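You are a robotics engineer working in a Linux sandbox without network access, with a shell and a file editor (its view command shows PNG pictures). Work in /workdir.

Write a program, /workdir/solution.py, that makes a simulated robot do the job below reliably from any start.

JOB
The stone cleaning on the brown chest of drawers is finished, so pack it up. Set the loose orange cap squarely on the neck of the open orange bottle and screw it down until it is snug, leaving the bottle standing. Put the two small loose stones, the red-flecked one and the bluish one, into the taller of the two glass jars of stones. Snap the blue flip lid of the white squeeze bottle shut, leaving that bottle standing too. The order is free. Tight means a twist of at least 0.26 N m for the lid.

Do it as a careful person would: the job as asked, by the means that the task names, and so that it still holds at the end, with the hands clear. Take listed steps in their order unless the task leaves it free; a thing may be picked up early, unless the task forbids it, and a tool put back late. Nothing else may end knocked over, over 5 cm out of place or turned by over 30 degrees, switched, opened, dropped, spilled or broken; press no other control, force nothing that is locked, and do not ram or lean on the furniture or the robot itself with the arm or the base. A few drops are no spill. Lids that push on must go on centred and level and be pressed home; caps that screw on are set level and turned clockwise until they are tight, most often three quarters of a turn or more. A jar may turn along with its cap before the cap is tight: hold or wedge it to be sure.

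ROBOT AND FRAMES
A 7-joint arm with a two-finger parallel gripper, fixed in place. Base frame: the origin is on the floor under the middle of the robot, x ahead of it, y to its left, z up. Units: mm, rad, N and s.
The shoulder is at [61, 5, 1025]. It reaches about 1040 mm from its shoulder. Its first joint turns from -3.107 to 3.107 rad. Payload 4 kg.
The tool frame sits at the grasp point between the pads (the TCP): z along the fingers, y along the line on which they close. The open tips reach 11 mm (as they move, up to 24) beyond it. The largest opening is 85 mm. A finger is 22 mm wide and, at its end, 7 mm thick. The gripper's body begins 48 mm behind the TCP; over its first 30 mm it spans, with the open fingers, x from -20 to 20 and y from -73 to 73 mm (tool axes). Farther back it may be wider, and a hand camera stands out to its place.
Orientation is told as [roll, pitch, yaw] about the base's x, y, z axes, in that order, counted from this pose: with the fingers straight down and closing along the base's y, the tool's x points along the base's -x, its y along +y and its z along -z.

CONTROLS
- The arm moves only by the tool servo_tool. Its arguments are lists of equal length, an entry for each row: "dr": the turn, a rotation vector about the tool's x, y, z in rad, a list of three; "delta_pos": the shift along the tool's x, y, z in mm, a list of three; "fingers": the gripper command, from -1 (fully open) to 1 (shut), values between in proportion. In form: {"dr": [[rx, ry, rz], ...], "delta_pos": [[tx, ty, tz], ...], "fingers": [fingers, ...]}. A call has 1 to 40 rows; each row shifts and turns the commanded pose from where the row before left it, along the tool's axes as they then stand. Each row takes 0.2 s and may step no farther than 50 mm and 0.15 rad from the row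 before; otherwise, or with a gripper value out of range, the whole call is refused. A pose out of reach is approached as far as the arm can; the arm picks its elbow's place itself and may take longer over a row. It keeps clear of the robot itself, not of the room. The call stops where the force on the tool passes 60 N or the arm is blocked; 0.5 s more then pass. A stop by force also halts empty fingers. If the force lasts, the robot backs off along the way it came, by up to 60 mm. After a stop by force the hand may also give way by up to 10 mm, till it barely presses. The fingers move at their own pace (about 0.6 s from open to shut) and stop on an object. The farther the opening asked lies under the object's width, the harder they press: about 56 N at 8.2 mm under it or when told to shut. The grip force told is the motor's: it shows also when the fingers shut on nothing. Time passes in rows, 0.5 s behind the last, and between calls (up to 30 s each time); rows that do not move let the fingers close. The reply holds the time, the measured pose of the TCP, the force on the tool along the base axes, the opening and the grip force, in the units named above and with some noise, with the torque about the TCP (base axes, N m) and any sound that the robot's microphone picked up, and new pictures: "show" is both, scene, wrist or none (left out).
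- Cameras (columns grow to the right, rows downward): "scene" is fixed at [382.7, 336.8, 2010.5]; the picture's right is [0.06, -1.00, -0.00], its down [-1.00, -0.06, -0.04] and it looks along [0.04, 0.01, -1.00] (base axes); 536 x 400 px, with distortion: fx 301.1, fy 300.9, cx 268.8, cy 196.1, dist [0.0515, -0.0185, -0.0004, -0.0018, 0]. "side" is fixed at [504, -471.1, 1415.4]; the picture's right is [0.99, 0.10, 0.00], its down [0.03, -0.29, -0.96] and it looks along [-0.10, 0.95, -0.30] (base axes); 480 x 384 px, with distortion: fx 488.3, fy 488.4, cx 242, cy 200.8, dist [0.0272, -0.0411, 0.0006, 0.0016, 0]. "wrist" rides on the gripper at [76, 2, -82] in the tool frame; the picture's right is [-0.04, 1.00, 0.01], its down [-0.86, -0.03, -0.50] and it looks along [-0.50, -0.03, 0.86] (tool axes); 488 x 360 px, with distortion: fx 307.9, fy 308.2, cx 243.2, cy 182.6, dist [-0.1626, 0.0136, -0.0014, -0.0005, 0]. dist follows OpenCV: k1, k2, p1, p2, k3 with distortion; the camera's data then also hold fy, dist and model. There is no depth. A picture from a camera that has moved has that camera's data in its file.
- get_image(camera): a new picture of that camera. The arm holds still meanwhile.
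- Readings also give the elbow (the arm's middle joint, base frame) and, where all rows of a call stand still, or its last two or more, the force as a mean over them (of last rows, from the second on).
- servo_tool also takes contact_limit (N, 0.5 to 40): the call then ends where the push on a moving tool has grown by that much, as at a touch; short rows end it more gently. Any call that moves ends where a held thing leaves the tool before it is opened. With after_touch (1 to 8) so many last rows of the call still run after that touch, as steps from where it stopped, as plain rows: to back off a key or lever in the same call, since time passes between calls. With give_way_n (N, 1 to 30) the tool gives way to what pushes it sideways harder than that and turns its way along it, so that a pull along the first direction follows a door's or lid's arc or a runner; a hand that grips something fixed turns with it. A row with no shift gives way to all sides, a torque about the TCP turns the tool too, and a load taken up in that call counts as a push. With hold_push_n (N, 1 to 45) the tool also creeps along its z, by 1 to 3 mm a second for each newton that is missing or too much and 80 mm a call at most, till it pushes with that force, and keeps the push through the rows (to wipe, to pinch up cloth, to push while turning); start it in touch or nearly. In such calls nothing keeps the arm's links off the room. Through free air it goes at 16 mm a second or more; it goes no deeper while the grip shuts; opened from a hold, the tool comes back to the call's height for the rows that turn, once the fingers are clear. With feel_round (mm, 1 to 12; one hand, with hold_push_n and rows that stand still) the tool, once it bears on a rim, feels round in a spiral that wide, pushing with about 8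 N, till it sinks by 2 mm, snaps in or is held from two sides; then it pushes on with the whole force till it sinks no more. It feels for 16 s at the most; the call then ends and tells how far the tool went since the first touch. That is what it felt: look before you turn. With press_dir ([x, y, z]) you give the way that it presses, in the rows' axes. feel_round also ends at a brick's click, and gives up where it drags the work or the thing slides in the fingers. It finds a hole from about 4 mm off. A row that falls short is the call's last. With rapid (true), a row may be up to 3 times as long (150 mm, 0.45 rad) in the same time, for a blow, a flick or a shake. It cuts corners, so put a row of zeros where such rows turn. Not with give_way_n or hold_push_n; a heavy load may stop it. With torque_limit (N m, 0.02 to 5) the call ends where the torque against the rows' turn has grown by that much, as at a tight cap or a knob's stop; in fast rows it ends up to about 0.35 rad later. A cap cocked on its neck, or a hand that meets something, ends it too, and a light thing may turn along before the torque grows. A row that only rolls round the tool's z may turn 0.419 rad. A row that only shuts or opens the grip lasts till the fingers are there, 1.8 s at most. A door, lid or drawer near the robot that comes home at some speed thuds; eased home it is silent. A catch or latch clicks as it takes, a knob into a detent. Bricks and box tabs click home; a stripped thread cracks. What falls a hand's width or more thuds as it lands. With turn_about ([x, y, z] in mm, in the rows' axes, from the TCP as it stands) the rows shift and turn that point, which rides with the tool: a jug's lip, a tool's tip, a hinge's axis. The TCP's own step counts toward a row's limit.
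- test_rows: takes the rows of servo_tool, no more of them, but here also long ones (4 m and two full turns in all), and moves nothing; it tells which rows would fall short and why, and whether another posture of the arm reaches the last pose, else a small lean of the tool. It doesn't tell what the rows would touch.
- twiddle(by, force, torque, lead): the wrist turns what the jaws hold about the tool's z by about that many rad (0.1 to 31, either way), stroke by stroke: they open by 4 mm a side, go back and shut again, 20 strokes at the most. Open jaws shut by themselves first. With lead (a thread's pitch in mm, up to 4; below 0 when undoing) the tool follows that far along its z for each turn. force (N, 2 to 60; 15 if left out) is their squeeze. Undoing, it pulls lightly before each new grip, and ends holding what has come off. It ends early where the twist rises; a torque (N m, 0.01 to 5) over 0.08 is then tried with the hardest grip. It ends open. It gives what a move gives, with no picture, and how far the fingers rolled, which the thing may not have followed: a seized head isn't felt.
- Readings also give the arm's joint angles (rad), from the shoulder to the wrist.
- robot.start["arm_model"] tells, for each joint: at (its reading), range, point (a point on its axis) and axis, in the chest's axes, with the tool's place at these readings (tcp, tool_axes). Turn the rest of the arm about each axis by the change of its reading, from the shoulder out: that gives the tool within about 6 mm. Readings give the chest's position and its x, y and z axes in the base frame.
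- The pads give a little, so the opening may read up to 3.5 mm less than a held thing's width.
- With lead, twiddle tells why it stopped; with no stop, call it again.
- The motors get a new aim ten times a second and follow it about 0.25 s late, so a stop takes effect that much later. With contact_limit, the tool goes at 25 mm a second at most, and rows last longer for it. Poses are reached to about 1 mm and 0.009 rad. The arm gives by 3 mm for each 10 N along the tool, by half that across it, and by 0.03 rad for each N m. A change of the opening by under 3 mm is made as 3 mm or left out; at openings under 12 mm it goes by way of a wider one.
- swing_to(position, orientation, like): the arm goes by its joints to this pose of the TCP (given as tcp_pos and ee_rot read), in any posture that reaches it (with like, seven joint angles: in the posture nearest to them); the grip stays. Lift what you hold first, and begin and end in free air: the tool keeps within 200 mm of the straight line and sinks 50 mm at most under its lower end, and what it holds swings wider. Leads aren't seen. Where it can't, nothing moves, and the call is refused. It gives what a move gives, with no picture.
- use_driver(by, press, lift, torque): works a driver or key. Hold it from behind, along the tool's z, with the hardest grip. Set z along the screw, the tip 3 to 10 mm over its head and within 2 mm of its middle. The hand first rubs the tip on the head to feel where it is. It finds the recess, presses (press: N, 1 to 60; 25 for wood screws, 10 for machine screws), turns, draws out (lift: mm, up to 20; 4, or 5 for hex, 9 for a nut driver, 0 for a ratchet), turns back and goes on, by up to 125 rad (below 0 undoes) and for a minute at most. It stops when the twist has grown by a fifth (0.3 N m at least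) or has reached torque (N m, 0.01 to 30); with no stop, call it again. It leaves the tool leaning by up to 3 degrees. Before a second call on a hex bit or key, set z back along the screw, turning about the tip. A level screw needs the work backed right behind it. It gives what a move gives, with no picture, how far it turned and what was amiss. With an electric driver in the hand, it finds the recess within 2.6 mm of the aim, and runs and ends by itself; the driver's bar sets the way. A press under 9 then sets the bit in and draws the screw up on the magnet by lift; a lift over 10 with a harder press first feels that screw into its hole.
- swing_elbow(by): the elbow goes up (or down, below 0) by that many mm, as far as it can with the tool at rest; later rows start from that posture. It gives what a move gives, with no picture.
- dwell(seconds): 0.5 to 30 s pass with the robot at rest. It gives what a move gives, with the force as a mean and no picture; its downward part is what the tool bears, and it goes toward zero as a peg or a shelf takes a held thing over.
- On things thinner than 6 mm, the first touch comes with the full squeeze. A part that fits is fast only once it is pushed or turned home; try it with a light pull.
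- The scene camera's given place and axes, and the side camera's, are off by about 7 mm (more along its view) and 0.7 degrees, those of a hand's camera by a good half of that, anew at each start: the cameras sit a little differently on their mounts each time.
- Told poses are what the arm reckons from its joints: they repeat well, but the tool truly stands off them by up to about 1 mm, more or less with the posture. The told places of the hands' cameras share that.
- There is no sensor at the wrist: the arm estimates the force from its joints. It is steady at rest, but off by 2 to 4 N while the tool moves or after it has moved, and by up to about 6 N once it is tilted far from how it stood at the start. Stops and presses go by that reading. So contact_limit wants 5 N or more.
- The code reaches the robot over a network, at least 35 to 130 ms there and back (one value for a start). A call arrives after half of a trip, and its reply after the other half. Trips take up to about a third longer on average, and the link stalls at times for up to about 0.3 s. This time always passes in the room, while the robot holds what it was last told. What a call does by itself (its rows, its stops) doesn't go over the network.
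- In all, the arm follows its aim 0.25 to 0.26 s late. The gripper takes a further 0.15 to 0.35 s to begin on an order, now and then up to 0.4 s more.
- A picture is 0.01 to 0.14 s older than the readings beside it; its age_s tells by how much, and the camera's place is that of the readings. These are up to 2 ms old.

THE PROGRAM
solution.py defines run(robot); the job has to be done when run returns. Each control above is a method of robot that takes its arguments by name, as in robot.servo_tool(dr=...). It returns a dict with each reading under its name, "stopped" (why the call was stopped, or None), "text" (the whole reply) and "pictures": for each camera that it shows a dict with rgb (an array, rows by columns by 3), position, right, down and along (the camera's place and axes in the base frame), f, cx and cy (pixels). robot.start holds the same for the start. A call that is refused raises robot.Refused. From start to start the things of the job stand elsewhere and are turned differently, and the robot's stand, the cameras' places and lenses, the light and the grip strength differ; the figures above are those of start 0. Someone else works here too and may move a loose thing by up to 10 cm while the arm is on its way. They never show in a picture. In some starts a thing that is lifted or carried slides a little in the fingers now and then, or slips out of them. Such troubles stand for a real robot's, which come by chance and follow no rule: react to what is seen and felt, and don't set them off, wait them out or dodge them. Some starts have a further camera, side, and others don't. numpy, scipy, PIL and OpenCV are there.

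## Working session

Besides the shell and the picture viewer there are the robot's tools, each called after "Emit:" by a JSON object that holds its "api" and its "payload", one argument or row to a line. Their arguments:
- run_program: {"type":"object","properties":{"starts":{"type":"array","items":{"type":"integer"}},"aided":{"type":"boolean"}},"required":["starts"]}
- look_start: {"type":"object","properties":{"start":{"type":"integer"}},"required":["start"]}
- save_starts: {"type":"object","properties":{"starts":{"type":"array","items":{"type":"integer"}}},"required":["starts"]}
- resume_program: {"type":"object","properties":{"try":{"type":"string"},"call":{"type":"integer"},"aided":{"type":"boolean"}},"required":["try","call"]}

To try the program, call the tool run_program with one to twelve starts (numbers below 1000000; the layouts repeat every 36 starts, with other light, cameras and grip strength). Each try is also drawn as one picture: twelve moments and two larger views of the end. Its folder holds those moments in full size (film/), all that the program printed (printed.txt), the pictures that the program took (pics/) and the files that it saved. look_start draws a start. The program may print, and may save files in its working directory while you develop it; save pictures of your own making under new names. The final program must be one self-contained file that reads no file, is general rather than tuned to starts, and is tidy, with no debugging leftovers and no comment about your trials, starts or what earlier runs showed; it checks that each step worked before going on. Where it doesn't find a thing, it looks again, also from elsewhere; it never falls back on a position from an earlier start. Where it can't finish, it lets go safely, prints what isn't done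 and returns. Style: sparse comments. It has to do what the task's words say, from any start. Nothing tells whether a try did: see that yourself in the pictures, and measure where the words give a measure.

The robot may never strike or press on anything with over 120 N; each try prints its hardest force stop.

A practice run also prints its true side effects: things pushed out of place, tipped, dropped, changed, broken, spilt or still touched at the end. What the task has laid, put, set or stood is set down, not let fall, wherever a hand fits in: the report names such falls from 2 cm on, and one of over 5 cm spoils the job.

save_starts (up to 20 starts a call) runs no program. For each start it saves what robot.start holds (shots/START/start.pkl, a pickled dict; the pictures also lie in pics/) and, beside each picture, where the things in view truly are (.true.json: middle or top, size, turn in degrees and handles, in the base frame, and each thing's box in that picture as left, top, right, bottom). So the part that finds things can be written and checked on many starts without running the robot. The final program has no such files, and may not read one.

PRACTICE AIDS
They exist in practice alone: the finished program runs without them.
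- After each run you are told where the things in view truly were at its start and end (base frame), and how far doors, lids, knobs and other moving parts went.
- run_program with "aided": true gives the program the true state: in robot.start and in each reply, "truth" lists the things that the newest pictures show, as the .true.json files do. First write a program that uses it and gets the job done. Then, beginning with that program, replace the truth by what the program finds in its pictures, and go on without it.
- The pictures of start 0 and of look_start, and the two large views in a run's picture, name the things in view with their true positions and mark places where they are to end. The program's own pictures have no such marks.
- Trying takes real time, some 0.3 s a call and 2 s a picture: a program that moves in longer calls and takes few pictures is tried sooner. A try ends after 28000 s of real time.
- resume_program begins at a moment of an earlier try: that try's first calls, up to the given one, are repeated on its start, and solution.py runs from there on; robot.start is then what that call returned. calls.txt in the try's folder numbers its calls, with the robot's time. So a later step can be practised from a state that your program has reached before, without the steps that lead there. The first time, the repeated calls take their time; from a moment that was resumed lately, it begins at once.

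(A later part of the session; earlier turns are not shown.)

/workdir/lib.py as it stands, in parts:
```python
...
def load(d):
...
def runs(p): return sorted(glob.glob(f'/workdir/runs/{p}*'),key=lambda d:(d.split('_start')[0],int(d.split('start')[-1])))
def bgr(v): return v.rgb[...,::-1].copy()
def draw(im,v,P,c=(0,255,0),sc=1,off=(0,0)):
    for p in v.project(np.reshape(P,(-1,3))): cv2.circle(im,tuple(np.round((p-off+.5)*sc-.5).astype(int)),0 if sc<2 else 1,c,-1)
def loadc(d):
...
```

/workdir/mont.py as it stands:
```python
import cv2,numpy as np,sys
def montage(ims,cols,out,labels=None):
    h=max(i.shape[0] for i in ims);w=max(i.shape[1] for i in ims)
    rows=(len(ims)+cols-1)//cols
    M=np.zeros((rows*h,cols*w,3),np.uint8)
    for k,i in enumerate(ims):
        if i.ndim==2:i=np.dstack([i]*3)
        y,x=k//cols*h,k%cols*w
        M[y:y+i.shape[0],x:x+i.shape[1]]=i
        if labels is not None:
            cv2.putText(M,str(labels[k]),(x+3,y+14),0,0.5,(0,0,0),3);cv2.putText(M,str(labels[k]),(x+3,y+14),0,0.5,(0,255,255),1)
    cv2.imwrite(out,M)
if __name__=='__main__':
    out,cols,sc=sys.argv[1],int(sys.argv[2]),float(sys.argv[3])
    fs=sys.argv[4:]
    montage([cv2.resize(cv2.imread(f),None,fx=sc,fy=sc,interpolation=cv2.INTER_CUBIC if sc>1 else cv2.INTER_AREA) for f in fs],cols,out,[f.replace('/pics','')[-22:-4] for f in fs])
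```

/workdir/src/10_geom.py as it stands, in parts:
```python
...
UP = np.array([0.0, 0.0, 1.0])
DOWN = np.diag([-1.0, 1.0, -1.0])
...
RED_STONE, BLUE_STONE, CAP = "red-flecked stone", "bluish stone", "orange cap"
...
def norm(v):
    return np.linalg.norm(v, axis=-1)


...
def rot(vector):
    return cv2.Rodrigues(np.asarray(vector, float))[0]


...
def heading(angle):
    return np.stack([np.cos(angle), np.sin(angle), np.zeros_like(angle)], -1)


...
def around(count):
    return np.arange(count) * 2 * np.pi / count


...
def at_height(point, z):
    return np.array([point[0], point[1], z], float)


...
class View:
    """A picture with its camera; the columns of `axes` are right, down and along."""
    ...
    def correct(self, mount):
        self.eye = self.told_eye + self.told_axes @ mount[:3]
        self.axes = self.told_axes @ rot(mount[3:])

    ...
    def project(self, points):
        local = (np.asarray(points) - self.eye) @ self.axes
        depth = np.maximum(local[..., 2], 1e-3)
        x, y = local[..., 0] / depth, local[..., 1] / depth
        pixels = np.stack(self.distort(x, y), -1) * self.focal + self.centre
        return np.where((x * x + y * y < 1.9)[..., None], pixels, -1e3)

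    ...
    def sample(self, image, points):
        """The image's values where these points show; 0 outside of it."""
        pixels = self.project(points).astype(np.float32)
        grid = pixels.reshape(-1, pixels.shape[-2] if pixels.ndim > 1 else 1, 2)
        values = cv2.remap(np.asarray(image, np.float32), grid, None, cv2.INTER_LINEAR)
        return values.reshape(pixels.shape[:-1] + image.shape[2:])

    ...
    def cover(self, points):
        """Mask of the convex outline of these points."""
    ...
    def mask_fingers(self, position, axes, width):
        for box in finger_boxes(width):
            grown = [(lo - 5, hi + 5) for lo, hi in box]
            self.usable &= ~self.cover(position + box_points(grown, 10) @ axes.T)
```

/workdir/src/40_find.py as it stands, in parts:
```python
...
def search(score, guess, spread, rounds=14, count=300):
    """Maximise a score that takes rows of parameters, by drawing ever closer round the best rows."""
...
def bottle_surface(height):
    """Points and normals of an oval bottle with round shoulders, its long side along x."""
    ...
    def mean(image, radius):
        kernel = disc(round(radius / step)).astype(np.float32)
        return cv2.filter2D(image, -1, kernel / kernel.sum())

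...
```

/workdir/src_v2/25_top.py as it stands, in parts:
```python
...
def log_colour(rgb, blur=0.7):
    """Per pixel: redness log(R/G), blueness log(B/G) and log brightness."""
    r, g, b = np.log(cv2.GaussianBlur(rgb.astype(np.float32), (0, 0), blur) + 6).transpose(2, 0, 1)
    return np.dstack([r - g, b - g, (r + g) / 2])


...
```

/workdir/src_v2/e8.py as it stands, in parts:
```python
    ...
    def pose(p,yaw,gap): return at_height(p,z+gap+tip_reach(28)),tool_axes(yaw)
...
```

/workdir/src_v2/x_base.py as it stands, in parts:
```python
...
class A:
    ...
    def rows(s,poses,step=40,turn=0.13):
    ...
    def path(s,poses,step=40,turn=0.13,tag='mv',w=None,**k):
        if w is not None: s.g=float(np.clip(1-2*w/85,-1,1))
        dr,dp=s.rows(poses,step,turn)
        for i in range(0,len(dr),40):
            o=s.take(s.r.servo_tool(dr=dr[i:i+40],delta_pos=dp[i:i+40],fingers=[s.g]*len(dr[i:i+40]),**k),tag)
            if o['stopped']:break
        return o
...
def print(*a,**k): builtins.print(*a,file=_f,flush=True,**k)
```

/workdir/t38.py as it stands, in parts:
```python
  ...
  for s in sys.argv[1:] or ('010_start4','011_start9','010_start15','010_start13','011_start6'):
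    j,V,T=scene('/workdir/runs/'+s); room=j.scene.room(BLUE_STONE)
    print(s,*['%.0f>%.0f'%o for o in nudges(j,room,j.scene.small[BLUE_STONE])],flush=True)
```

```bash
cd /workdir; for s in 4 6; do echo == $s; grep -v '^# \[\|^# urn\|^# jar\|^# stone\|^# give 0' runs/021_start$s/out.txt | cut -c1-170 | head -62; done
```

```text
== 4
@ z 0.0 [501. 220.] {'red': 0, 'blu': 2, 'ora': 1, 'fli': 40, 'tal': 0}
# mouth 0.7628075122141025
@ err orange b [-0.11  0.32]
# cap [ 1.72 -2.89  0.   -0.02] 0.6525817394256592
@ err orange c [-0.33  0.79]
# plan 59.98106428408156 [6.24 0.65 0.   0.  ] 29.8 [ 1.13  0.42  0.    2.18  1.21  0.64 -2.22]
# cap [ 0.19 -0.81  0.   -0.41] 0.7740944310238487
@ err orange c [-0.13 -0.03]
# width 42.0
# mouth close 60 [0.25 0.08] 0.8401131393727204
# seat [-0.55 -0.95] [-0.51 -1.54 -0.69]
@ bottle [387.0, 638.0, 995.0] 158.0 0 cap [387.0, 637.0, 1123.0] -69.0 4
# lags 4 0.8999999999999999
# tw 27:5 27:-6 28:15 32:8 21:-8 sunk -2.9 G 59.2
# mouth close 60 [0.66 0.1 ] 0.6516815651442786
orange cap: the cap did not take the thread
@ z 0.0 [501. 220.] {'red': 1, 'blu': 2, 'ora': 0, 'fli': 34, 'tal': 0}
# mouth 0.7610948402859276
@ err orange b [-0.38  0.89]
# cap [ 3.33 -2.8   0.    0.02] 0.6454056739807129
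@ err orange c [0.14 1.09]
# plan 59.90063608751082 [0.09 0.5  0.   0.  ] 32.9 [ 1.13  0.27  0.    2.31  1.01  0.51 -1.93]
# cap [ 0.44 -0.78  0.   -0.28] 0.7745646476745606
@ err orange c [0.58 0.31]
# width 41.6
# mouth close 40 [0.48 0.25] 0.7726003862284129
orange cap: the cap did not go over the neck
@ z 0.0 [501. 220.] {'red': 1, 'blu': 2, 'ora': 1, 'fli': 40, 'tal': 1}
# mouth 0.7672416071960726
@ err orange b [-0.18  0.95]
# mouth close 40 [0.15 0.21] 0.7954519315392434
orange cap: the cap did not go over the neck
@ z 0.0 [501. 220.] {'red': 0, 'blu': 1, 'ora': 1, 'fli': 40, 'tal': 0}
@ err red-flec [0.12 3.28]
# plan 52 [ 3.14 -0.32  0.    0.  ] 25.4 [1.06 0.68 0.   1.45 0.36 0.88 1.87]
@ err red-flec [0.98 1.84]
# width 36.4
# drop (np.float64(0.2), np.float32(82.4123))
red-flecked stone: the arm stopped in row 10: the held thing left the tool; the commanded pose is now the measured one
@ z 0.0 [501. 220.] {'blu': 2, 'ora': 0, 'fli': 40, 'tal': 0}
red-flecked stone: it was not found
@ z 0.0 [501. 220.] {'blu': 2, 'ora': 1, 'fli': 40, 'tal': 1}
red-flecked stone: it was not found
@ z 0.0 [501. 220.] {'blu': 2, 'ora': 1, 'fli': 40, 'tal': 0}
@ err bluish s [1.71 1.74]
# plan 52 [ 1.13  0.16 -0.12 -5.  ] 2.1 [0.95 1.05 0.   0.65 0.09 1.27 0.16]
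# plan 43 [ 1.13  0.16 -0.12 -5.  ] 2.6 [0.95 1.05 0.   0.65 0.09 1.27 0.16]
@ err bluish s [0.82 0.5 ]
# width 34.4
# drop (np.float64(0.30000000000000004), np.float32(85.91049))
# rim 2.548297079473741 34.0
@ JAR k1.12 [   4.  -47. -166.] to [array([   4.,  -47., -166.])] stack [(-1, 4, 0), (2, -2, 0), (1, 3, 0), (-2, -5, 0), (1, -2, 0), (1, 0, 0)]
# lid [ 456.4    99.11 1087.34   20.9    -1.63    2.54] 0.8213086351134781
# flap 0.0 17.443220856175685 14
# lid close [ 0.1  -0.06] 0.8298230184687516
# press [-0.2  0.9 -2.7] [  0.15  -0.38 -12.  ] [ 1.1  2.1 16.4] click
@ lid -0.0 [457.0, 99.0, 974.0] 176.0 0
# mouth 0.7495631500589852
@ err orange b [-0.23  1.13]
# cap [ 1.64 -3.47  0.    0.33] 0.6585453987121582
@ err orange c [-0.66  0.79]
# plan 59.92747140565514 [6.24 0.55 0.   0.  ] 32.8 [ 1.28  0.29  0.    2.32  1.    0.64 -2.18]
== 6
@ z 1.0 [480. 194.] {'red': 1, 'blu': 1, 'ora': 0, 'fli': 25, 'tal': 1}
# mouth 0.8851995559793187
@ err orange b [-0.22 -0.32]
# cap [ 3.5   1.63  0.   -0.03] 0.7697688102722168
@ err orange c [-0.46 -0.91]
# plan 55.733557764639926 [ 5.72 -0.05  0.    0.  ] 19.6 [ 0.47  1.04  0.    0.97 -0.05  1.15 -1.02]
# cap [ 0.91 -0.25 -0.   -0.47] 0.8094026565551757
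@ err orange c [ 0.45 -1.15]
# width 37.6
# mouth close 20 [ 0.09 -0.04] 0.9240029985601792
orange cap: the cap did not go over the neck
@ z 1.0 [480. 194.] {'blu': 1, 'ora': 0, 'fli': 25, 'tal': 0}
# mouth 0.87932927648075
@ err orange b [-0.33 -0.43]
# mouth close 20 [0.4  0.34] 0.9306749956000522
orange cap: the cap did not go over the neck
@ z 1.0 [480. 194.] {'red': 1, 'blu': 2, 'ora': 0, 'fli': 25, 'tal': 0}
# mouth 0.8843904232551136
@ err orange b [-0.49 -0.48]
# cap [ 2.63  0.49 -0.   -0.15] 0.7955663204193115
@ err orange c [-0.6  -0.42]
# plan 55.885992400243396 [5.72 0.   0.   0.  ] 29.6 [ 0.47  1.03  0.    1.   -0.    1.11 -1.03]
# cap [ 1.04 -0.32 -0.   -0.56] 0.830293846130371
@ err orange c [ 0.45 -0.75]
# width 37.2
# mouth close 20 [0.18 0.21] 0.925160421448268
orange cap: the cap did not go over the neck
@ z 1.0 [480. 194.] {'red': 1, 'blu': 2, 'ora': 0, 'fli': 25, 'tal': 0}
@ err red-flec [-0.06  0.3 ]
# plan 48 [3.67 0.   0.   0.  ] 26.6 [0.82 0.68 0.   1.82 0.   0.64 2.85]
@ err red-flec [-1.39 -0.01]
# width 23.1
# drop (np.float64(0.0), np.float32(36.305424))
# rim -0.9136139799416014 23.5
@ JAR k1.00 [-4.  8. 10.] to [array([-4.,  8., 10.])] stack [(-1, 2, 0), (1, -4, 0), (1, 2, 0), (-2, -4, 0), (0, -1, 0), (1, 0, 0)]
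@ err bluish s [-1.65  0.24]
# plan 48 [ 4.63 -0.08 -0.24  0.  ] -0.8 [ 0.95  0.71  0.    1.76 -0.36  0.76 -2.32]
# plan 39 [ 3.05  0.64 -0.24  0.  ] 3.3 [ 0.7   0.86  0.    1.69 -0.74  1.03  2.81]
@ err bluish s [-1.15  0.99]
# width 21.6
# drop (np.float64(0.0), np.float32(34.063736))
# rim -2.9047669316918245 21.6
@ JAR k1.00 [  35.  -25. -148.] to [array([   1.,  -41., -149.]), array([  35.,  -25., -148.])] stack [(1, 2, 0), (1, -2, 0), (1, 3, 0), (-2, -4, 0), (0, -1, 0), (1, 0, 0
# lid [772.31 387.43 976.2   19.44  -0.01   1.84] 0.9830426175218983
# flap 0.6 21.81559974732779 14
# lid close [ 0.63 -0.52] 0.974761435356033
# press [0. 0. 0.] [0. 0. 0.] [-0.6  0.5  5. ] click
@ lid -0.0 [774.0, 388.0, 869.0] -91.0 0
# mouth 0.8782847156261067
@ err orange b [-1.2  -0.73]
# cap [ 2.72  2.37  0.   -0.25] 0.7861900329589844
@ err orange c [-1.02 -0.65]
# plan 56.09877407357855 [6.11 0.   0.   0.  ] 30.0 [ 0.41  1.16  0.    0.7  -0.    1.28 -0.59]
# cap [ 1.54 -0.17 -0.   -0.78] 0.8012243270874023
@ err orange c [ 0.52 -0.82]
# width 37.2
# mouth close 20 [0.75 0.13] 0.9294809317631443
orange cap: the cap did not go over the neck
@ z 1.0 [480. 194.] {'ora': 1, 'fli': 3, 'tal': 0}
# mouth 0.880413965138845
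@ err orange b [-0.38 -0.54]
# mouth close 20 [0.21 0.42] 0.9229408706922063
```

```bash
cd /workdir && cat t21.py; cat > t39.py <<'E'
from lib import *
np.set_printoptions(precision=1)
for s in sys.argv[1:]:
    L=pickle.load(open(f'runs/{s}/log.pkl','rb')); T={}; k0=0; print(s)
    for i,(n,tag,k,o) in enumerate(L):
        for t in o.get('truth') or []: T[t['name']]=t
        if k.get('contact_limit')==6 and tag==CAP:
            if i>k0+8:
                p0=np.array(o['tcp_pos']); print('\n',i,'cap',T['lid']['centre'],T['lid']['tilt'],'bot',T['cleaner bottle']['centre'],p0,len(k['dr']),end=': '); c=0
            k0=i; c+=1
            if c<9: print(np.array(o['tcp_pos'])-p0,o['ft_force'][2],'' if o['stopped'] else 'NOSTOP',end=' ')
            elif c%10==0: print(c,end=' ')
E
python t39.py 021_start6 021_start4
```

```text
from lib import *
import re
np.set_printoptions(precision=2)
def show(d,tag,a=0,b=None):
    L=pickle.load(open('runs/'+d+'/log.pkl','rb'))
    R=[(i,)+l for i,l in enumerate(L) if l[1].startswith(tag) and 'tcp_pos' in l[3]]
    for i,n,t,k,o in R[a:b]:
        txt=[l for l in o['text'].split('\n') if not re.match(r'(time|tcp_pos|ee_rot|ft_force|moment|grip_width|gripper_force|joint angles|elbow|chest|mean force)',l) and l.strip()]
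        print(i,n[:5],len(k.get('dr',[])),{a:b for a,b in k.items() if a in('contact_limit','show')},np.array(o['tcp_pos']),np.array(o['ft_force']).round(),np.array(o['joint angles']),o['grip_width'],' '.join(txt)[:260])
if __name__=='__main__':
    show(sys.argv[1],sys.argv[2],int(sys.argv[3]),int(sys.argv[4]) if len(sys.argv)>4 else None)
021_start6

 69 cap [498.0, 279.0, 996.0] 1 bot [498.0, 279.0, 881.0] [ 497.2  278.2 1002.4] 16: [0. 0. 0.] 2.4 NOSTOP 
 113 cap [497.0, 279.0, 1003.0] 1 bot [498.0, 279.0, 881.0] [ 497.   278.7 1001.8] 16: [0. 0. 0.] 1.9 NOSTOP 
 182 cap [499.0, 280.0, 1011.0] 0 bot [498.0, 279.0, 881.0] [ 498.2  278.9 1021.2] 16: [0. 0. 0.] 4.4  [ 0.3 -0.3  0.2] 3.5  [ 0.3  0.8 -0.1] 1.0  [-1.6  0.5  0. ] 2.3  [ -1.   -0.6 -16.8] 4.3 NOSTOP 
 328 cap [497.0, 279.0, 995.0] 0 bot [497.0, 279.0, 881.0] [ 496.1  278.  1001.8] 16: [0. 0. 0.] 1.9 NOSTOP 
 372 cap [499.0, 279.0, 1012.0] 1 bot [497.0, 279.0, 881.0] [ 496.7  277.9 1002.5] 16: [0. 0. 0.] 2.0 NOSTOP 
 437 cap [497.0, 279.0, 994.0] 0 bot [497.0, 279.0, 881.0] [ 497.3  278.8 1007.6] 16: [0. 0. 0.] -0.2  021_start4

 72 cap [388.0, 639.0, 1142.0] 4 bot [387.0, 639.0, 995.0] [ 390.4  631.7 1158.3] 16: [0. 0. 0.] -0.6  [ 0.8 -0.1 -0.5] 0.7  [-0.1  0.7  0.1] 1.4  [-0.8  1.1  0.2] 0.3  [-1.1  0.8  0.2] -1.2  [ -1.   -1.2 -18.8] 0.6  
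 236 cap [382.0, 631.0, 1143.0] 8 bot [382.0, 634.0, 995.0] [ 382.   629.6 1157.7] 16: [0. 0. 0.] -0.4  [1.4 0.6 0.1] 0.0  [1.3 1.8 0. ] -0.5  [-0.3  1.6  0. ] 0.0  [-1.4  0.4  0. ] 0.8  [-0.6  0.  -0.1] -0.8  [ 0.8 -0.5  0. ] -0.1  [1.9 0.6 0.1] -1.2  10 20 30 
 428 cap [383.0, 625.0, 1147.0] 33 bot [382.0, 634.0, 995.0] [ 382.4  630.3 1152.1] 16: [0. 0. 0.] -0.7  [1.2 0.1 0.4] 0.9  [ 0.3  1.6 -0.3] 0.8  [-0.1  1.  -0.1] -1.4  [-0.6  0.2  0.1] -1.6  [-0.2 -0.5  0.1] 0.2  [ 0.3 -1.2  0. ] -1.7  [2.2 0.5 0.7] -0.1  10 20 30 
 781 cap [382.0, 635.0, 1122.0] 0 bot [382.0, 635.0, 995.0] [ 383.6  629.3 1140.5] 16: [0. 0. 0.] 0.1  
```

```bash
cd /workdir && cat > t40.py <<'E'
from lib import *
def show(d,name,a,b):
    L=pickle.load(open('runs/'+d+'/log.pkl','rb'))
    for i,(n,tag,k,o) in list(enumerate(L))[a:b]:
        if 'tcp_pos' not in o: continue
        t=[t for t in o.get('truth') or [] if t['name']==name]; A=Rotation.from_euler("xyz", o["ee_rot"]).as_matrix() @ DOWN
        print(i,'%.0f'%o['time'],n[:2],len(k.get('dr',[])),k.get('contact_limit',''),np.array(o['tcp_pos']),'F',o['ft_force'][2],'w',o['grip_width'],o['gripper_force'],*([((np.array(t[0]['centre'])-o['tcp_pos'])@A).round(),t[0]['tilt']] if t else []),(o['stopped'] or '')[8:40])
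if __name__=='__main__':
    show(sys.argv[1],sys.argv[2],int(sys.argv[3]),int(sys.argv[4]))
E
python t40.py 021_start6 lid 57 73; python t40.py 021_start6 lid 111 116; python t40.py 021_start6 lid 435 440
```

```text
57 131 se 2  [624.9 301.  792.9] F 1.4 w 37.6 67.5 [-0. -0. 19.] 0 
58 136 se 19  [ 624.4  296.9 1088.8] F 1.7 w 37.2 67.8 [-1. -0. 14.] 5 
59 144 se 40  [ 505.5  281.6 1085.9] F 1.5 w 37.2 67.9 [-0.  0.  6.] 1 
60 145 se 2  [ 497.9  279.9 1083.9] F 0.8 w 37.2 67.8 [0. 0. 6.] 1 
61 148 sw 0  [ 496.8  278.5 1083.9] F 1.7 w 37.2 67.8 [-0.  0.  6.] 1 
62 150 se 3 9 [ 497.4  278.3 1044.2] F 2.0 w 37.2 67.0 [-1.  0.  6.] 1 
63 151 se 1 9 [ 497.4  278.2 1044. ] F 1.7 w 37.2 67.8 [-1.  0.  6.] 1 
64 152 se 1  [ 497.4  278.3 1044. ] F 1.7 w 37.2 67.5 [-1.  0.  6.] 1 
65 153 se 2 9 [ 516.2  286.3 1044. ] F 2.2 w 37.2 68.1 [0. 1. 6.] 1 
66 154 se 1  [ 515.8  286.3 1044.1] F 2.2 w 37.2 68.1 [-0.  1.  6.] 1 
67 155 se 1 9 [ 497.1  278.4 1044.5] F 0.2 w 37.2 68.0 [0. 1. 5.] 1 
68 156 se 3 9 [ 497.3  278.4 1033.1] F 3.1 w 37.2 67.9 [-1.  0.  6.] 1 
69 160 se 16 6 [ 497.2  278.2 1002.4] F 2.4 w 37.2 67.9 [-1.  0.  6.] 1 
70 161 se 1  [ 497.2  278.2 1002.5] F 2.4 w 37.2 67.1 [-1.  0.  6.] 1 
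71 162 se 6  [ 497.3  278.4 1084.5] F 1.7 w 37.2 67.4 [-1.  0.  6.] 1 
72 170 se 30  [ 811.9  207.  1119.4] F -0.3 w 36.8 67.6 [-0. -1.  2.] 42 
111 247 se 2 9 [ 497.1  278.  1044.4] F 1.2 w 36.8 67.9 [ 0.  0. -1.] 1 
112 248 se 3 9 [ 497.4  278.1 1033. ] F 1.2 w 36.8 67.7 [-1. -0. -1.] 1 
113 252 se 16 6 [ 497.   278.7 1001.8] F 1.9 w 36.8 67.6 [-0.  0. -1.] 1 
114 253 se 1  [ 497.1  278.6 1002.3] F 1.9 w 36.8 67.7 [-0.  0. -1.] 1 
115 255 se 6  [ 496.6  277.9 1084.4] F 0.2 w 36.8 67.2 [-0. -0. -1.] 2 
435 1022 se 1 9 [ 496.4  278.8 1043.3] F 1.8 w 37.2 65.3 [ 0.  0. 13.] 0 
436 1024 se 3 9 [ 496.7  278.5 1032.4] F 2.1 w 37.2 65.7 [ 0.  1. 13.] 0 
437 1028 se 16 6 [ 497.3  278.8 1007.6] F -0.2 w 37.2 65.0 [ 0.  0. 14.] 0 in row 16: the force on the tool
439 1028 se 2  [ 497.1  278.9 1007.6] F 5.8 w 37.2 65.0 [ 0.  0. 14.] 0 
```

```bash
cd /workdir && cat > t41.py <<'E'
from lib import *
N={CAP:'lid',RED_STONE:'jasper stone',BLUE_STONE:'sodalite stone'}
for d in sum([runs(a) for a in sys.argv[1:]],[]):
    L=pickle.load(open(d+'/log.pkl','rb')); last=None; print('\n'+d[14:],end=' ')
    for i,(n,tag,k,o) in enumerate(L):
        if 'tcp_pos' not in o or tag not in N: continue
        t=[t for t in o.get('truth') or [] if t['name']==N[tag]]; A=Rotation.from_euler("xyz", o["ee_rot"]).as_matrix() @ DOWN
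        if not t: continue
        p=(np.array(t[0]['centre'])-o['tcp_pos'])@A
        if o['gripper_force']<25: last=None; continue
        if last is None:
            if t[0]['centre'][2]<900 and norm(p)<30: last=p; print(' |',tag[0],'G%d'%o['gripper_force'],i,p.round().astype(int),end='')
        elif norm(p-last)>2.2: print(' %d(%d)'%(i,len(k.get('dr',[]))),p.round().astype(int),end=''); last=p if norm(p)<40 else None
E
python t41.py 021 020 | sed 's/\[ */[/g; s/  */ /g'
```

```text
021_start1 | o G37 56 [1 0 18] 120(2) [1 0 9] | r G36 153 [2 1 17] | b G36 177 [0 1 21]
021_start3 | o G38 56 [0 0 19] | r G38 157 [-9 1 16] | b G38 182 [1 1 19]
021_start4 | o G58 57 [-4 0 19] | o G58 170 [-7 1 20] | o G58 223 [-4 1 18] 225(24) [-5 0 16] 234(2) [-5 0 13] 269(1) [-6 0 9] 364(16) [-6 0 7] 385(27) [-7 0 4] 427(3) [-7 0 2] | r G58 620 [4 0 19] 622(24) [151 -212 289] | b G58 714 [-7 0 20] | o G58 768 [-5 0 18]
021_start6 | o G67 57 [0 0 19] 58(19) [-1 0 14] 59(40) [0 0 6] 72(30) [0 -1 2] 96(22) [0 0 -1] 116(40) [-1 0 -4] | o G67 170 [-1 0 19] 174(0) [-1 0 14] 178(2) [0 0 10] | r G67 245 [-1 1 19] | b G67 267 [-9 1 27] | o G66 317 [-1 -1 19] 318(24) [-1 0 10] 319(36) [-2 0 6] 330(6) [-1 0 3] 347(5) [-1 0 -2] 357(9) [-1 0 -10] | o G67 426 [0 -1 19] 427(25) [0 0 16] 435(1) [0 0 13]
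021_start9 | o G81 61 [0 0 22] 63(16) [-1 0 16] 101(1) [-1 1 14] 158(3) [0 -1 14] | r G81 204 [-2 0 21]
021_start13 | o G31 60 [6 1 19] | r G32 157 [2 0 19]
021_start15 | o G71 57 [3 0 16] | r G71 144 [1 0 16] | b G71 167 [-5 0 20]
020_start1 | o G36 56 [1 1 19] 135(2) [-1 0 10] | r G37 157 [-1 -1 18] | b G36 182 [1 1 19]
020_start11 | o G81 53 [5 0 20] | r G82 204 [0 0 18] | b G82 228 [0 0 18]
020_start3600 | o G79 60 [0 0 17] | r G79 139 [5 -1 18] | b G79 162 [0 1 18] 168(20) [0 0 12]
020_start3614 | o G48 57 [3 0 19] | r G48 150 [-2 0 17] | b G48 172 [-1 -1 17]
020_start3619 | o G34 59 [0 0 16] | r G35 157 [2 0 18] | b G34 180 [0 1 17]
```

```bash
cd /workdir; python t40.py 021_start4 "jasper stone" 618 625; cat > t42.py <<'E'
from lib import *
def held(d,name='lid'):
    L=pickle.load(open('runs/'+d+'/log.pkl','rb')); out=[]
    for i,(n,tag,k,o) in enumerate(L):
        if 'tcp_pos' in o and 'wrist' in o['pictures'] and o['gripper_force']>25:
            t=[t for t in o.get('truth') or [] if t['name']==name]; A=Rotation.from_euler("xyz", o["ee_rot"]).as_matrix() @ DOWN
            if t and norm(np.array(t[0]['centre'])-o['tcp_pos'])<40:
                v=View(o['pictures']['wrist']); v.pose=np.array(o['tcp_pos']),A; v.t=t[0]; v.i=i; v.width=o['grip_width']; v.p=(np.array(t[0]['centre'])-o['tcp_pos'])@A; out.append(v)
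    return out
if __name__=='__main__':
    ims=[];lab=[]
    for d,I in (('021_start6',(64,80,109,176)),('021_start4',(65,231,400,423)),('021_start9',(68,)),('021_start13',(66,)),('021_start1',(62,)),('021_start15',(62,))):
        H=held(d)
        for i in I:
            v=min(H,key=lambda v:abs(v.i-i)); ims.append(bgr(v)[130:350,120:360]); lab.append('%d %s %d'%(v.i,v.p.round().astype(int),v.t['tilt']))
    montage(ims,6,'v/a.png',lab); print(v.t)
E
python t42.py
```

```text
618 1025 se 3 9 [419.1 459.8 891.8] F -0.6 w 52.0 0.0 [ 4. -2. 18.] 0 
619 1026 se 1  [418.9 459.9 891.7] F -0.4 w 39.2 0.1 [ 4.  1. 18.] 0 
620 1028 se 2  [418.9 459.9 891.9] F 0.0 w 36.4 58.9 [ 4.  0. 19.] 0 
621 1032 se 19  [ 418.2  461.1 1206.6] F 0.7 w 35.2 58.5 [ 4. -0. 19.] 5 
622 1036 se 24  [ 453.7  458.5 1203.3] F 0.1 w 0.0 44.5 [ 151. -212.  289.] 150 in row 10: the held thing left t
623 1037 se 1  [ 453.6  458.5 1203.4] F 0.2 w 0.0 44.5 [ 562. -628. 1013.] 1 
624 1039 se 1  [ 453.6  458.5 1203.3] F 0.3 w 85.2 0.0 [ 725. -675.  984.] 0 
{'name': 'lid', 'centre': [423.0, -34.0, 1169.0], 'size': [43.0, 43.0, 26.0], 'yaw': 40.0, 'tilt': 1, 'foot_top_z': [1155.0, 1183.0]}
```

View /workdir/v/a.png

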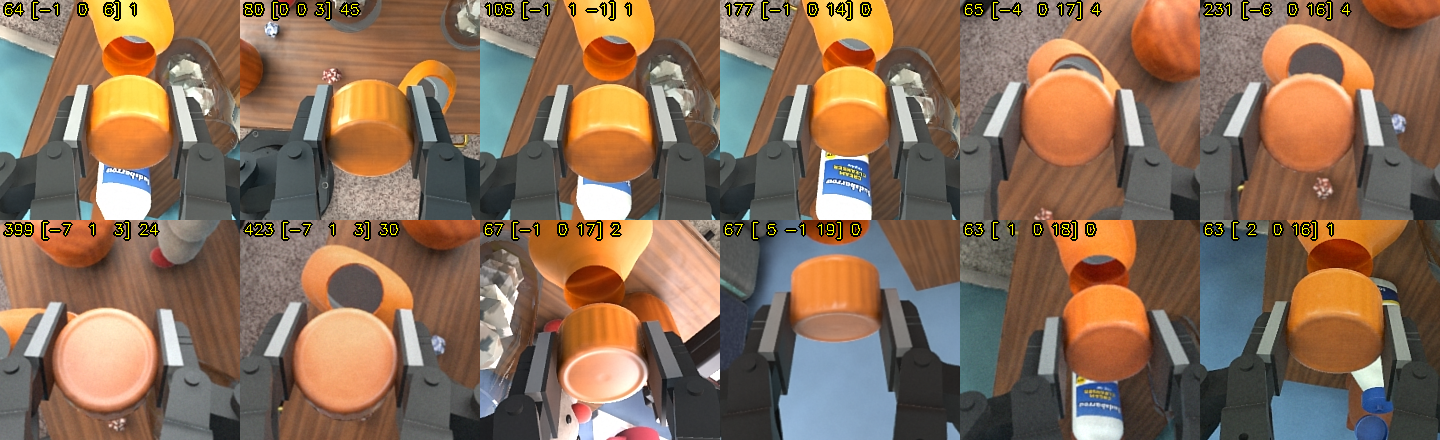

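```bash
cd /workdir && cat > t43.py <<'E'
from t42 import *
def fit_held(view, pose, axes0, foot, radius):
    height = 1.2*radius
    up = axes0[2]
    spokes = heading(around(48)) @ axes0
    eye = (view.eye - pose[0]) @ pose[1]
    def score(rows):
        turns = Rotation.from_rotvec(rows[:, 2:3] * [0, 1, 0]).as_matrix()
        out, ups = spokes @ turns.swapaxes(1, 2), (turns @ up)[:, None]
        middle = (foot + up * height / 2 + np.insert(rows[:, :2], 1, 0, 1))[:, None]
        facing = np.sum((eye - middle) * out, -1) > radius
        def step(level, across):
            rim = middle + ups * level + out * (radius-RR)
            inner, outer = (view.sample(view.tint, pose[0] + (rim + side * across) @ pose[1].T) for side in (-gap, gap))
            return inner - outer
        top, low = step(height / 2-RR, out), step(-height / 2+RR, out)
        edge=lambda s: np.tanh(norm(s)/.4)+np.tanh(s@[1,-1,0]/.5)
        return (np.where(facing, edge(low)+WT*np.tanh(norm(top)/.4), edge(top))).mean(1) - PX*np.abs(rows[:,0])
    guess,spread=[0,-8,0],[2,14,.25]
    for gap in (1.5,0.6):
        guess,sc=search(score,guess,spread); spread=[.7,1.5,.06]
    return guess,sc
RR,WT,PX=map(float,sys.argv[1:4])
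for d in ['021_start6','021_start4','021_start9','021_start13','021_start1','021_start15','021_start3','020_start11','020_start3600','020_start3614','020_start3619']:
    loadc('/workdir/runs/'+d); m=np.load('cache/'+d+'.npy'); L=pickle.load(open('runs/'+d+'/log.pkl','rb'))
    H=held(d); zb=[t for t in L[0][3]['truth'] if t['name']=='cleaner bottle'][0]
    H=[v for v in H if norm(np.subtract(v.t['centre'],zb['centre'])[:2])<65]
    A=[v for v in H if v.t['centre'][2]>zb['foot_top_z'][1]+10]; B=[v for v in H if v not in A][:2]
    print('\n',d[9:],end=' ')
    for v in A[:6]+B:
        v.correct(m); v.tint=log_colour(v.rgb); r=v.width/2+.4; ax=v.pose[1]
        f0=v.p-ax[2]*v.t['size'][2]/2
        g,sc=fit_held(v,v.pose,ax,f0,r)
        print('%.1f %.1f %d/%d %.1f|'%(g[0],g[1],round(np.degrees(g[2])),v.t['tilt'],sc),end=' ')
E
time python t43.py 0.4 0.5 0.02
```

```text
 6 -2.2 1.7 4/1 1.3| 0.0 1.1 -3/1 1.4| 2.3 -3.3 -13/45 1.4| 0.2 1.6 -8/12 1.6| 0.0 1.5 -11/35 1.5| 0.0 -0.0 16/20 1.6| -3.4 3.2 6/0 1.2| -3.4 3.1 5/0 1.2| 
 4 2.8 -2.8 -16/4 0.7| -1.0 4.1 11/4 0.9| -0.3 2.4 12/4 1.0| 6.0 -21.5 -21/4 0.8| -0.0 2.1 11/0 0.9| -0.1 2.3 10/0 1.1| -1.9 -1.4 9/4 0.7| -2.3 -0.4 10/0 0.7| 
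 9 -1.5 1.2 -2/2 1.0| -0.6 0.2 -1/2 1.1| -2.5 3.1 -3/0 1.1| -0.3 -0.6 4/0 1.1| 
 13 -2.8 4.0 -3/0 1.4| -0.1 3.3 -14/0 1.1| -0.2 4.1 -14/0 1.1| 
 1 -1.6 3.0 5/0 1.2| -0.0 1.4 -1/0 1.3| -1.9 2.7 5/0 1.0| -2.1 3.0 4/0 1.1| 
 15 -2.5 3.2 4/1 1.3| -0.0 2.5 -2/1 1.5| -2.2 2.7 5/1 1.2| -1.6 2.6 5/1 1.3| 
 3 -2.5 3.5 5/0 1.2| -0.2 2.3 -5/0 1.4| -2.5 3.0 5/0 1.2| -2.6 3.2 4/0 1.3| 
 11 -2.6 5.0 -2/0 1.1| -0.5 4.2 -10/0 1.0| -0.0 4.3 -10/0 1.0| 
 3600 6.3 -1.7 -13/0 0.8| 0.0 1.1 -35/0 0.9| -0.0 3.5 -26/0 0.9| 0.0 2.5 -26/0 1.1| 
 3614 -0.9 2.6 4/0 0.9| -3.2 7.6 -9/0 1.0| 0.9 -2.8 1/0 0.7| 0.1 -0.0 4/0 0.9| 
 3619 -2.3 4.3 -1/0 1.1| -2.8 3.8 0/0 1.1| -0.2 2.9 -20/0 1.0| 0.2 2.7 -23/0 1.1| 
real	1m4.691s
user	1m35.559s
sys	0m1.988s
```

```bash
cd /workdir && cat > t44.py <<'E'
from t42 import *
ims=[]
for d,i in (('021_start6',64),('021_start6',66),('021_start13',67),('020_start3600',69),('021_start4',65),('021_start4',69),('021_start1',72),('020_start3619',75)):
    m=np.load('cache/'+d+'.npy'); v=min(held(d),key=lambda v:abs(v.i-i)); v.correct(m); t=v.t
    c=v.project(np.array(t['centre'])).astype(int)-70; im=cv2.resize(bgr(v)[c[1]:c[1]+140,c[0]:c[0]+140],None,fx=2.5,fy=2.5,interpolation=cv2.INTER_CUBIC)
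    for s in (-1,1): draw(im,v,t['centre']+heading(around(30))*t['size'][0]/2+UP*s*t['size'][2]/2,(255,0,0),2.5,c)
    ims.append(im); print(m[:3],t['size'],v.width)
montage(ims,4,'v/a.png')
E
python t44.py
```

```text
[-0.4 -2.6 -3.8] [38.0, 38.0, 23.0] 37.2
[-0.4 -2.6 -3.8] [38.0, 38.0, 23.0] 37.2
[ 2.6  0.4 -6.6] [38.0, 38.0, 23.0] 37.2
[-1.  -0.4 -5.3] [42.0, 42.0, 25.0] 41.5
[-0.6  3.3 -2.3] [42.0, 42.0, 26.0] 42.0
[-0.6  3.3 -2.3] [42.0, 42.0, 26.0] 42.0
[-2.2  1.4 -2.4] [37.0, 37.0, 23.0] 36.7
[-5.9 -0.8  0.8] [41.0, 41.0, 25.0] 40.6
```

View /workdir/v/a.png

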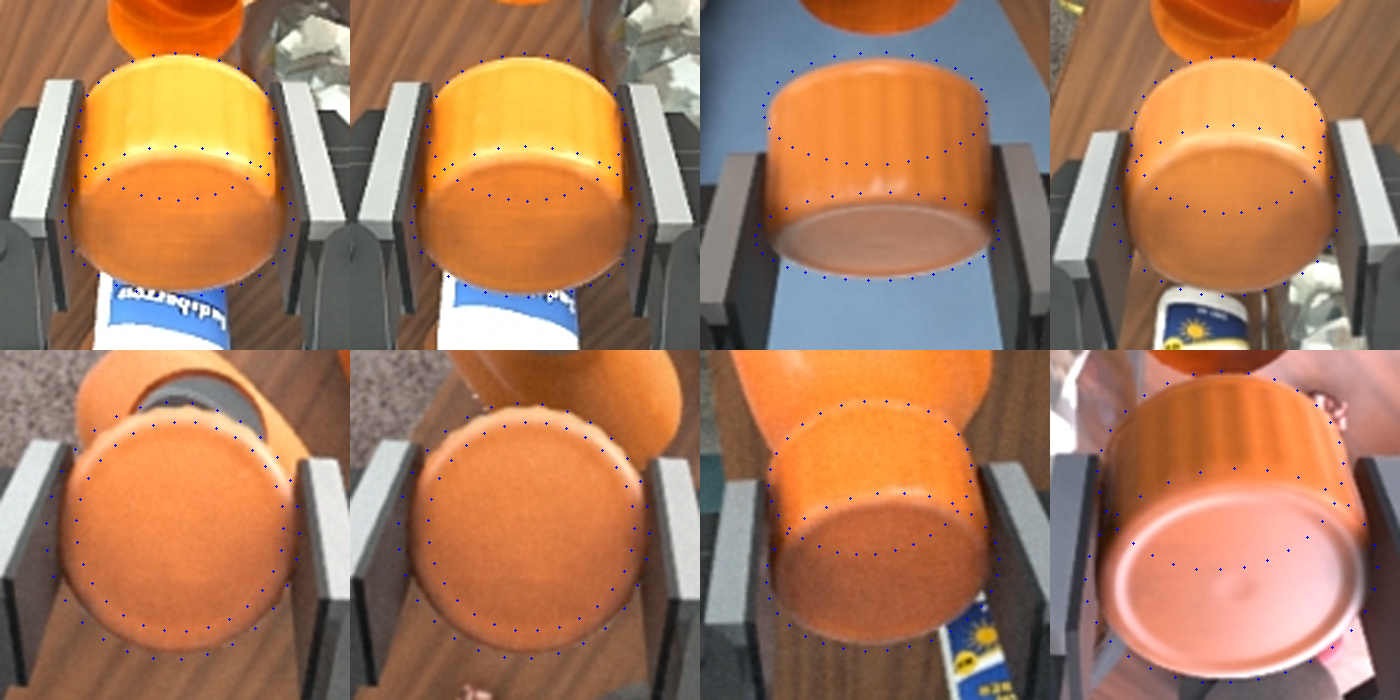

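```bash
cd /workdir && cat > t45.py <<'E'
from lib import *
for d in ('021_start4','021_start9','021_start6'):
    L=pickle.load(open('runs/'+d+'/log.pkl','rb')); up=None; print('\n',d); last=None
    for i,(n,tag,k,o) in enumerate(L):
        if 'tcp_pos' not in o or tag!=CAP: continue
        t=[t for t in o.get('truth') or [] if t['name']=='lid']; A=Rotation.from_euler("xyz", o["ee_rot"]).as_matrix() @ DOWN
        if o['gripper_force']<25: up=None; continue
        if not t: continue
        t=t[0]; p=(np.array(t['centre'])-o['tcp_pos'])@A
        if up is None:
            if t['centre'][2]>900: continue
            up=A[2]; print('\n  grip',end=' '); last=None
        h=np.degrees(np.arccos(min(1,A[2]@up)))
        if h>6: continue
        cur=np.r_[p[[0,2]],t['tilt']-h]
        if last is None or np.abs(cur-last).max()>1.9: print('%d:t%d z%d %.0f,%.0f h%.0f c%d F%d;'%(i,o['time'],t['centre'][2],*p[[0,2]],h,t['tilt'],o['ft_force'][2]),end=' '); last=cur
E
python t45.py
```

```text
 021_start4

  grip 57:t141 z875 -4,19 h0 c0 F0; 58:t146 z1192 -4,18 h1 c3 F0; 
  grip 170:t300 z884 -7,20 h0 c0 F0; 
  grip 223:t429 z875 -4,18 h0 c0 F1; 225:t440 z1197 -5,16 h3 c2 F0; 227:t445 z1156 -5,16 h0 c3 F0; 234:t453 z1158 -5,13 h0 c8 F-1; 269:t493 z1150 -6,9 h0 c12 F-1; 343:t576 z1152 -5,8 h0 c15 F-1; 364:t601 z1145 -6,7 h0 c18 F0; 372:t611 z1145 -7,6 h0 c22 F0; 384:t625 z1205 -7,5 h4 c19 F-1; 400:t658 z1228 -7,2 h5 c33 F-2; 418:t703 z1207 -6,3 h4 c27 F-1; 419:t705 z1167 -7,3 h0 c30 F0; 426:t713 z1168 -7,2 h0 c33 F-2; 576:t904 z1208 -7,1 h4 c30 F0; 578:t922 z900 -7,2 h0 c33 F0; 
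  grip 768:t1369 z875 -5,18 h0 c0 F0; 
 021_start9

  grip 61:t151 z779 0,22 h0 c0 F0; 63:t160 z1072 -1,16 h0 c2 F-1; 101:t206 z1021 -1,14 h0 c1 F0; 138:t251 z997 -1,14 h1 c0 F9; 
 021_start6

  grip 57:t131 z774 -0,19 h0 c0 F1; 58:t135 z1075 -1,14 h5 c5 F1; 59:t144 z1080 -0,6 h1 c1 F1; 104:t238 z1085 0,-1 h0 c1 F1; 116:t263 z1097 -1,-4 h5 c5 F0; 
  grip 170:t397 z774 -1,19 h0 c0 F1; 174:t414 z1070 -1,14 h0 c0 F0; 178:t419 z1034 -0,10 h0 c0 F2; 
  grip 317:t740 z774 -1,19 h0 c0 F0; 319:t753 z1078 -2,6 h0 c0 F0; 330:t771 z1081 -1,3 h1 c1 F1; 363:t847 z1094 -2,-10 h0 c0 F1; 
  grip 426:t1000 z774 0,19 h0 c0 F2; 428:t1013 z1067 0,17 h0 c0 F0; 435:t1022 z1030 0,13 h0 c0 F1; 
```

```bash
cd /workdir && cat t24.py; python t24.py 021 | cut -c1-330; grep -h "lags\|# tw" runs/021_*/out.txt | cut -c1-200; python - <<'E'
import pickle
L=pickle.load(open('/workdir/runs/021_start4/log.pkl','rb'))
for i in range(92,118):
    n,tag,k,o=L[i]; T={t['name']:t for t in o.get('truth') or []}
    if 'lid' in T and 'cleaner bottle' in T: print(i,T['lid']['yaw'],T['lid']['tilt'],T['lid']['centre'][2],T['cleaner bottle']['yaw'],end=' | ')
E
```

```text
from lib import *
for d in sum([runs(a) for a in sys.argv[1:]],[]):
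    L=pickle.load(open(d+'/log.pkl','rb')); S=[]; r0=None; b0=None; tot=0
    for n,tag,k,o in L:
        T={t['name']:t for t in o.get('truth') or []}
        if 'tcp_pos' in o: last=o
        if tag==CAP and 'lid' in T and 'cleaner bottle' in T and norm(np.subtract(T['lid']['centre'],T['cleaner bottle']['centre'])[:2])<4 and T['lid']['foot_top_z'][0]<T['cleaner bottle']['foot_top_z'][1]-5:
            r=T['cleaner bottle']['yaw']-T['lid']['yaw']; b=T['cleaner bottle']['yaw']
            if r0 is None: r0,b0=r,b
            tot+=(r-r0+180)%360-180; r0=r
            S.append('%d/%d(F%d,M%d)'%(tot,(b0-b+180)%360-180,last['ft_force'][2],100*last['moment'][2])); lid=T['lid']
    if S: print(d[-9:],*[s for s,p in zip(S[1:],S) if s.split("(")[0]!=p.split("(")[0]][-9:])
21_start1 256/2(F11,M8) 255/3(F11,M7) 264/11(F12,M6) 270/22(F11,M-4) 270/-23(F-8,M-12) 270/-24(F27,M-8) 270/-19(F1,M7) 270/-3(F32,M12) 270/4(F1,M-13)
21_start3 223/0(F10,M6) 240/0(F10,M-4) 257/0(F10,M-1) 270/4(F11,M-7) 271/21(F13,M5) 270/-22(F-8,M-2) 270/-6(F47,M25) 270/0(F2,M-3) 270/1(F0,M-1)
21_start4 118/2(F0,M-3) 117/2(F6,M-13) 118/2(F5,M23) 117/19(F7,M5) 117/20(F-1,M-3) 117/-30(F-9,M6) 117/-29(F-7,M5) 117/-12(F26,M22) 117/-6(F-5,M6)
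21_start6 267/0(F9,M-6) 284/0(F8,M-9) 296/6(F8,M12) 297/22(F12,M7) 297/-22(F-6,M-11) 296/-21(F36,M-14) 297/-4(F52,M9) 297/2(F2,M-19) 297/3(F0,M5)
21_start9 206/0(F9,M3) 224/0(F9,M-8) 241/0(F10,M-6) 258/0(F8,M8) 270/5(F9,M16) 270/22(F9,M25) 270/-25(F-8,M-1) 270/-8(F49,M22) 270/-2(F2,M5)
1_start13 258/0(F10,M25) 270/5(F12,M35) 270/22(F8,M17) 271/22(F-9,M1) 270/-25(F-8,M9) 271/-25(F-3,M28) 270/-9(F48,M27) 271/-3(F-1,M8) 270/-2(F0,M6)
1_start15 240/0(F12,M-5) 257/0(F10,M-3) 258/0(F10,M-7) 271/3(F10,M0) 272/3(F9,M1) 271/21(F13,M4) 271/-18(F-10,M7) 271/-2(F54,M33) 271/4(F2,M-1)
# lags 20 0 0 10 23 -25 -21 3 5.399999999999999
# tw 38:-1 38:-1 36:0 32:11 1:-8 sunk 1.4 G 36.5
# lags 19 -3 2 8 24 -22 0 5.399999999999999
# tw 52:17 48:27 -1:8 sunk 0.4 G 32.8
# lags 19 -2 -1 1 16 -21 -2 5.399999999999999
# tw 52:7 54:32 2:-1 sunk 0.6 G 71.4
# lags 19 0 -1 3 21 -22 -3 5.399999999999999
# tw 50:-9 47:25 2:-9 sunk 3.6 G 38.5
# lags 4 0.8999999999999999
# tw 27:5 27:-6 28:15 32:8 21:-8 sunk -2.9 G 59.2
# lags 19 5 -3 2 26 -32 -3 5.399999999999999
# tw 27:5 27:-6 28:15 32:8 21:-8 29:23 26:22 -6:5 sunk 0.8 G 58.3
# lags 19 -3 -1 6 21 -18 1 5.399999999999999
# tw 52:-23 52:8 2:-20 sunk 2.8 G 65.8
# lags 19 -2 -5 5 24 -25 -1 5.399999999999999
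# tw 51:-13 49:22 2:0 sunk 3.3 G 81.8
92 -69.0 4 1123.0 158.0 | 93 -69.0 4 1123.0 158.0 | 94 -68.0 4 1123.0 158.0 | 95 -68.0 4 1123.0 158.0 | 96 -68.0 4 1123.0 158.0 | 97 -68.0 4 1123.0 158.0 | 98 -86.0 4 1123.0 158.0 | 99 -86.0 4 1123.0 158.0 | 100 -86.0 3 1124.0 158.0 | 101 -86.0 0 1122.0 158.0 | 102 -86.0 0 1122.0 158.0 | 103 -86.0 0 1122.0 158.0 | 104 -86.0 0 1132.0 159.0 | 105 -23.0 0 1131.0 159.0 | 106 -23.0 0 1122.0 159.0 | 107 -23.0 0 1122.0 159.0 | 108 -23.0 0 1122.0 159.0 | 109 -23.0 0 1122.0 159.0 | 110 -23.0 0 1122.0 159.0 | 111 -23.0 0 1122.0 159.0 | 112 -24.0 0 1122.0 159.0 | 113 -24.0 0 1122.0 159.0 | 114 -24.0 0 1122.0 159.0 | 115 -24.0 0 1122.0 159.0 | 116 -41.0 0 1122.0 159.0 | 117 -47.0 1 1122.0 163.0 | 
```

```bash
cd /workdir && cat > t46.py <<'E'
from t42 import *
H=held('021_start4'); ims=[];lab=[]
for i in (99,107,790,800,815,830):
    v=min(H,key=lambda v:abs(v.i-i)); ims.append(bgr(v)[110:360,120:370]); lab.append(v.i)
montage(ims,6,'v/a.png',lab)
E
python t46.py
```

```text
(no output)
```

View /workdir/v/a.png

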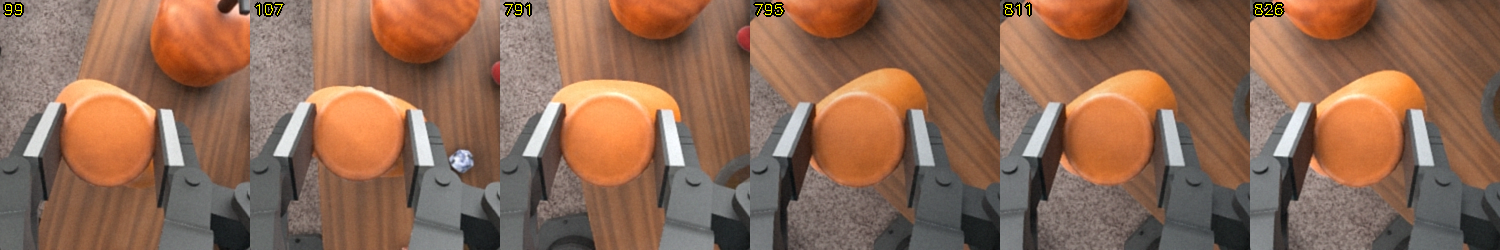

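```bash
cd /workdir && cat > t47.py <<'E'
from t42 import *
def scores(view, top, mouth, yaws):
    foot = at_height(mouth, top.z); points, normals = bottle_surface(mouth[2] - top.z); S=np.zeros((len(yaws),4))
    image = np.dstack([view.tint, view.usable])
    for i, yaw in enumerate(yaws):
        turn = rot(UP * yaw)
        facing = np.sum(normals * ((view.eye - foot) @ turn - points), -1) > 0
        outline = facing & ~(np.roll(facing, 1, 1) & np.roll(facing, -1, 1) & np.roll(facing, 1, 0))
        places, outward = foot + points[outline] @ turn.T, normals[outline] @ turn.T
        for gap in (2.0, 4.0):
            inner, outer = (view.sample(image, places + outward * side) for side in (-gap, gap)); u=inner[:, 3] * outer[:, 3]; st=(inner - outer)[:, :3]
            e=np.tanh(norm(st) / 0.6); o=np.tanh(st@[1,-1,.6]/.6)
            S[i] += [np.mean(x*u) for x in (e,e-.4,o-.3,(e+o)/2-.35)]
    return yaws[np.argmax(ndimage.gaussian_filter1d(S, 2,axis=0),0)]
class top: z=0
for d in runs('020')+runs('021'):
    d=d.split('/')[-1]
    if not os.path.exists('cache/'+d+'.npy'): loadc('/workdir/runs/'+d)
    m=np.load('cache/'+d+'.npy'); L=pickle.load(open('runs/'+d+'/log.pkl','rb')); E=[]
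    for v in held(d):
        b=[t for t in L[v.i][3]['truth'] if t['name']=='cleaner bottle']
        if not b or v.t['foot_top_z'][0]>b[0]['foot_top_z'][1]-5 or v.t['centre'][2]<900: continue
        b=b[0]; v.correct(m); v.tint=log_colour(v.rgb); v.mask_fingers(*v.pose,v.width); ring=heading(around(16))*(v.width/2+2)
        v.usable&=~v.cover(at_height(v.t['centre'],v.t['foot_top_z'][0])+np.vstack([ring-UP,ring+27*UP])); top.z=b['foot_top_z'][0]; y=np.radians(b['yaw'])
        E.append(np.degrees(scores(v,top,at_height(b['centre'],b['foot_top_z'][1]-15),y+np.arange(-.7,.7,.02))-y))
    print(d,len(E),'p%.1f'%v.pose[1][2,0],np.abs(E).max(0).round(),np.sqrt(np.mean(np.square(E),0)))
E
time python t47.py
```

```text
020_start1 18 p-0.2 [6. 6. 7. 3.] [2.3 2.2 2.6 1.3]
020_start11 19 p-0.5 [3. 6. 7. 6.] [2.3 2.5 5.8 4.3]
020_start3600 19 p-0.0 [2. 2. 7. 3.] [1.3 1.2 3.2 1.8]
020_start3614 19 p-0.3 [8. 6. 6. 5.] [3.9 2.6 2.7 2.4]
020_start3619 19 p0.0 [5. 3. 8. 7.] [2.1 1.7 4.2 3.1]
021_start1 20 p-0.2 [3. 2. 6. 3.] [1.7 1.5 2.3 1.6]
021_start3 19 p-0.1 [3. 3. 8. 5.] [1.5 1.6 3.  1.6]
021_start4 23 p0.5 [40.  6.  7.  6.] [12.3  2.8  4.5  3.4]
021_start6 19 p0.0 [3. 3. 8. 5.] [1.6 1.6 4.2 2.4]
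021_start9 19 p-0.1 [ 5.  5. 11.  6.] [1.8 1.6 5.5 3. ]
021_start13 19 p-0.5 [6. 5. 6. 5.] [3.  2.8 3.1 3. ]
021_start15 19 p-0.2 [3. 3. 8. 5.] [1.5 1.3 4.2 2.5]
real	0m14.853s
user	0m17.306s
sys	0m0.560s
```

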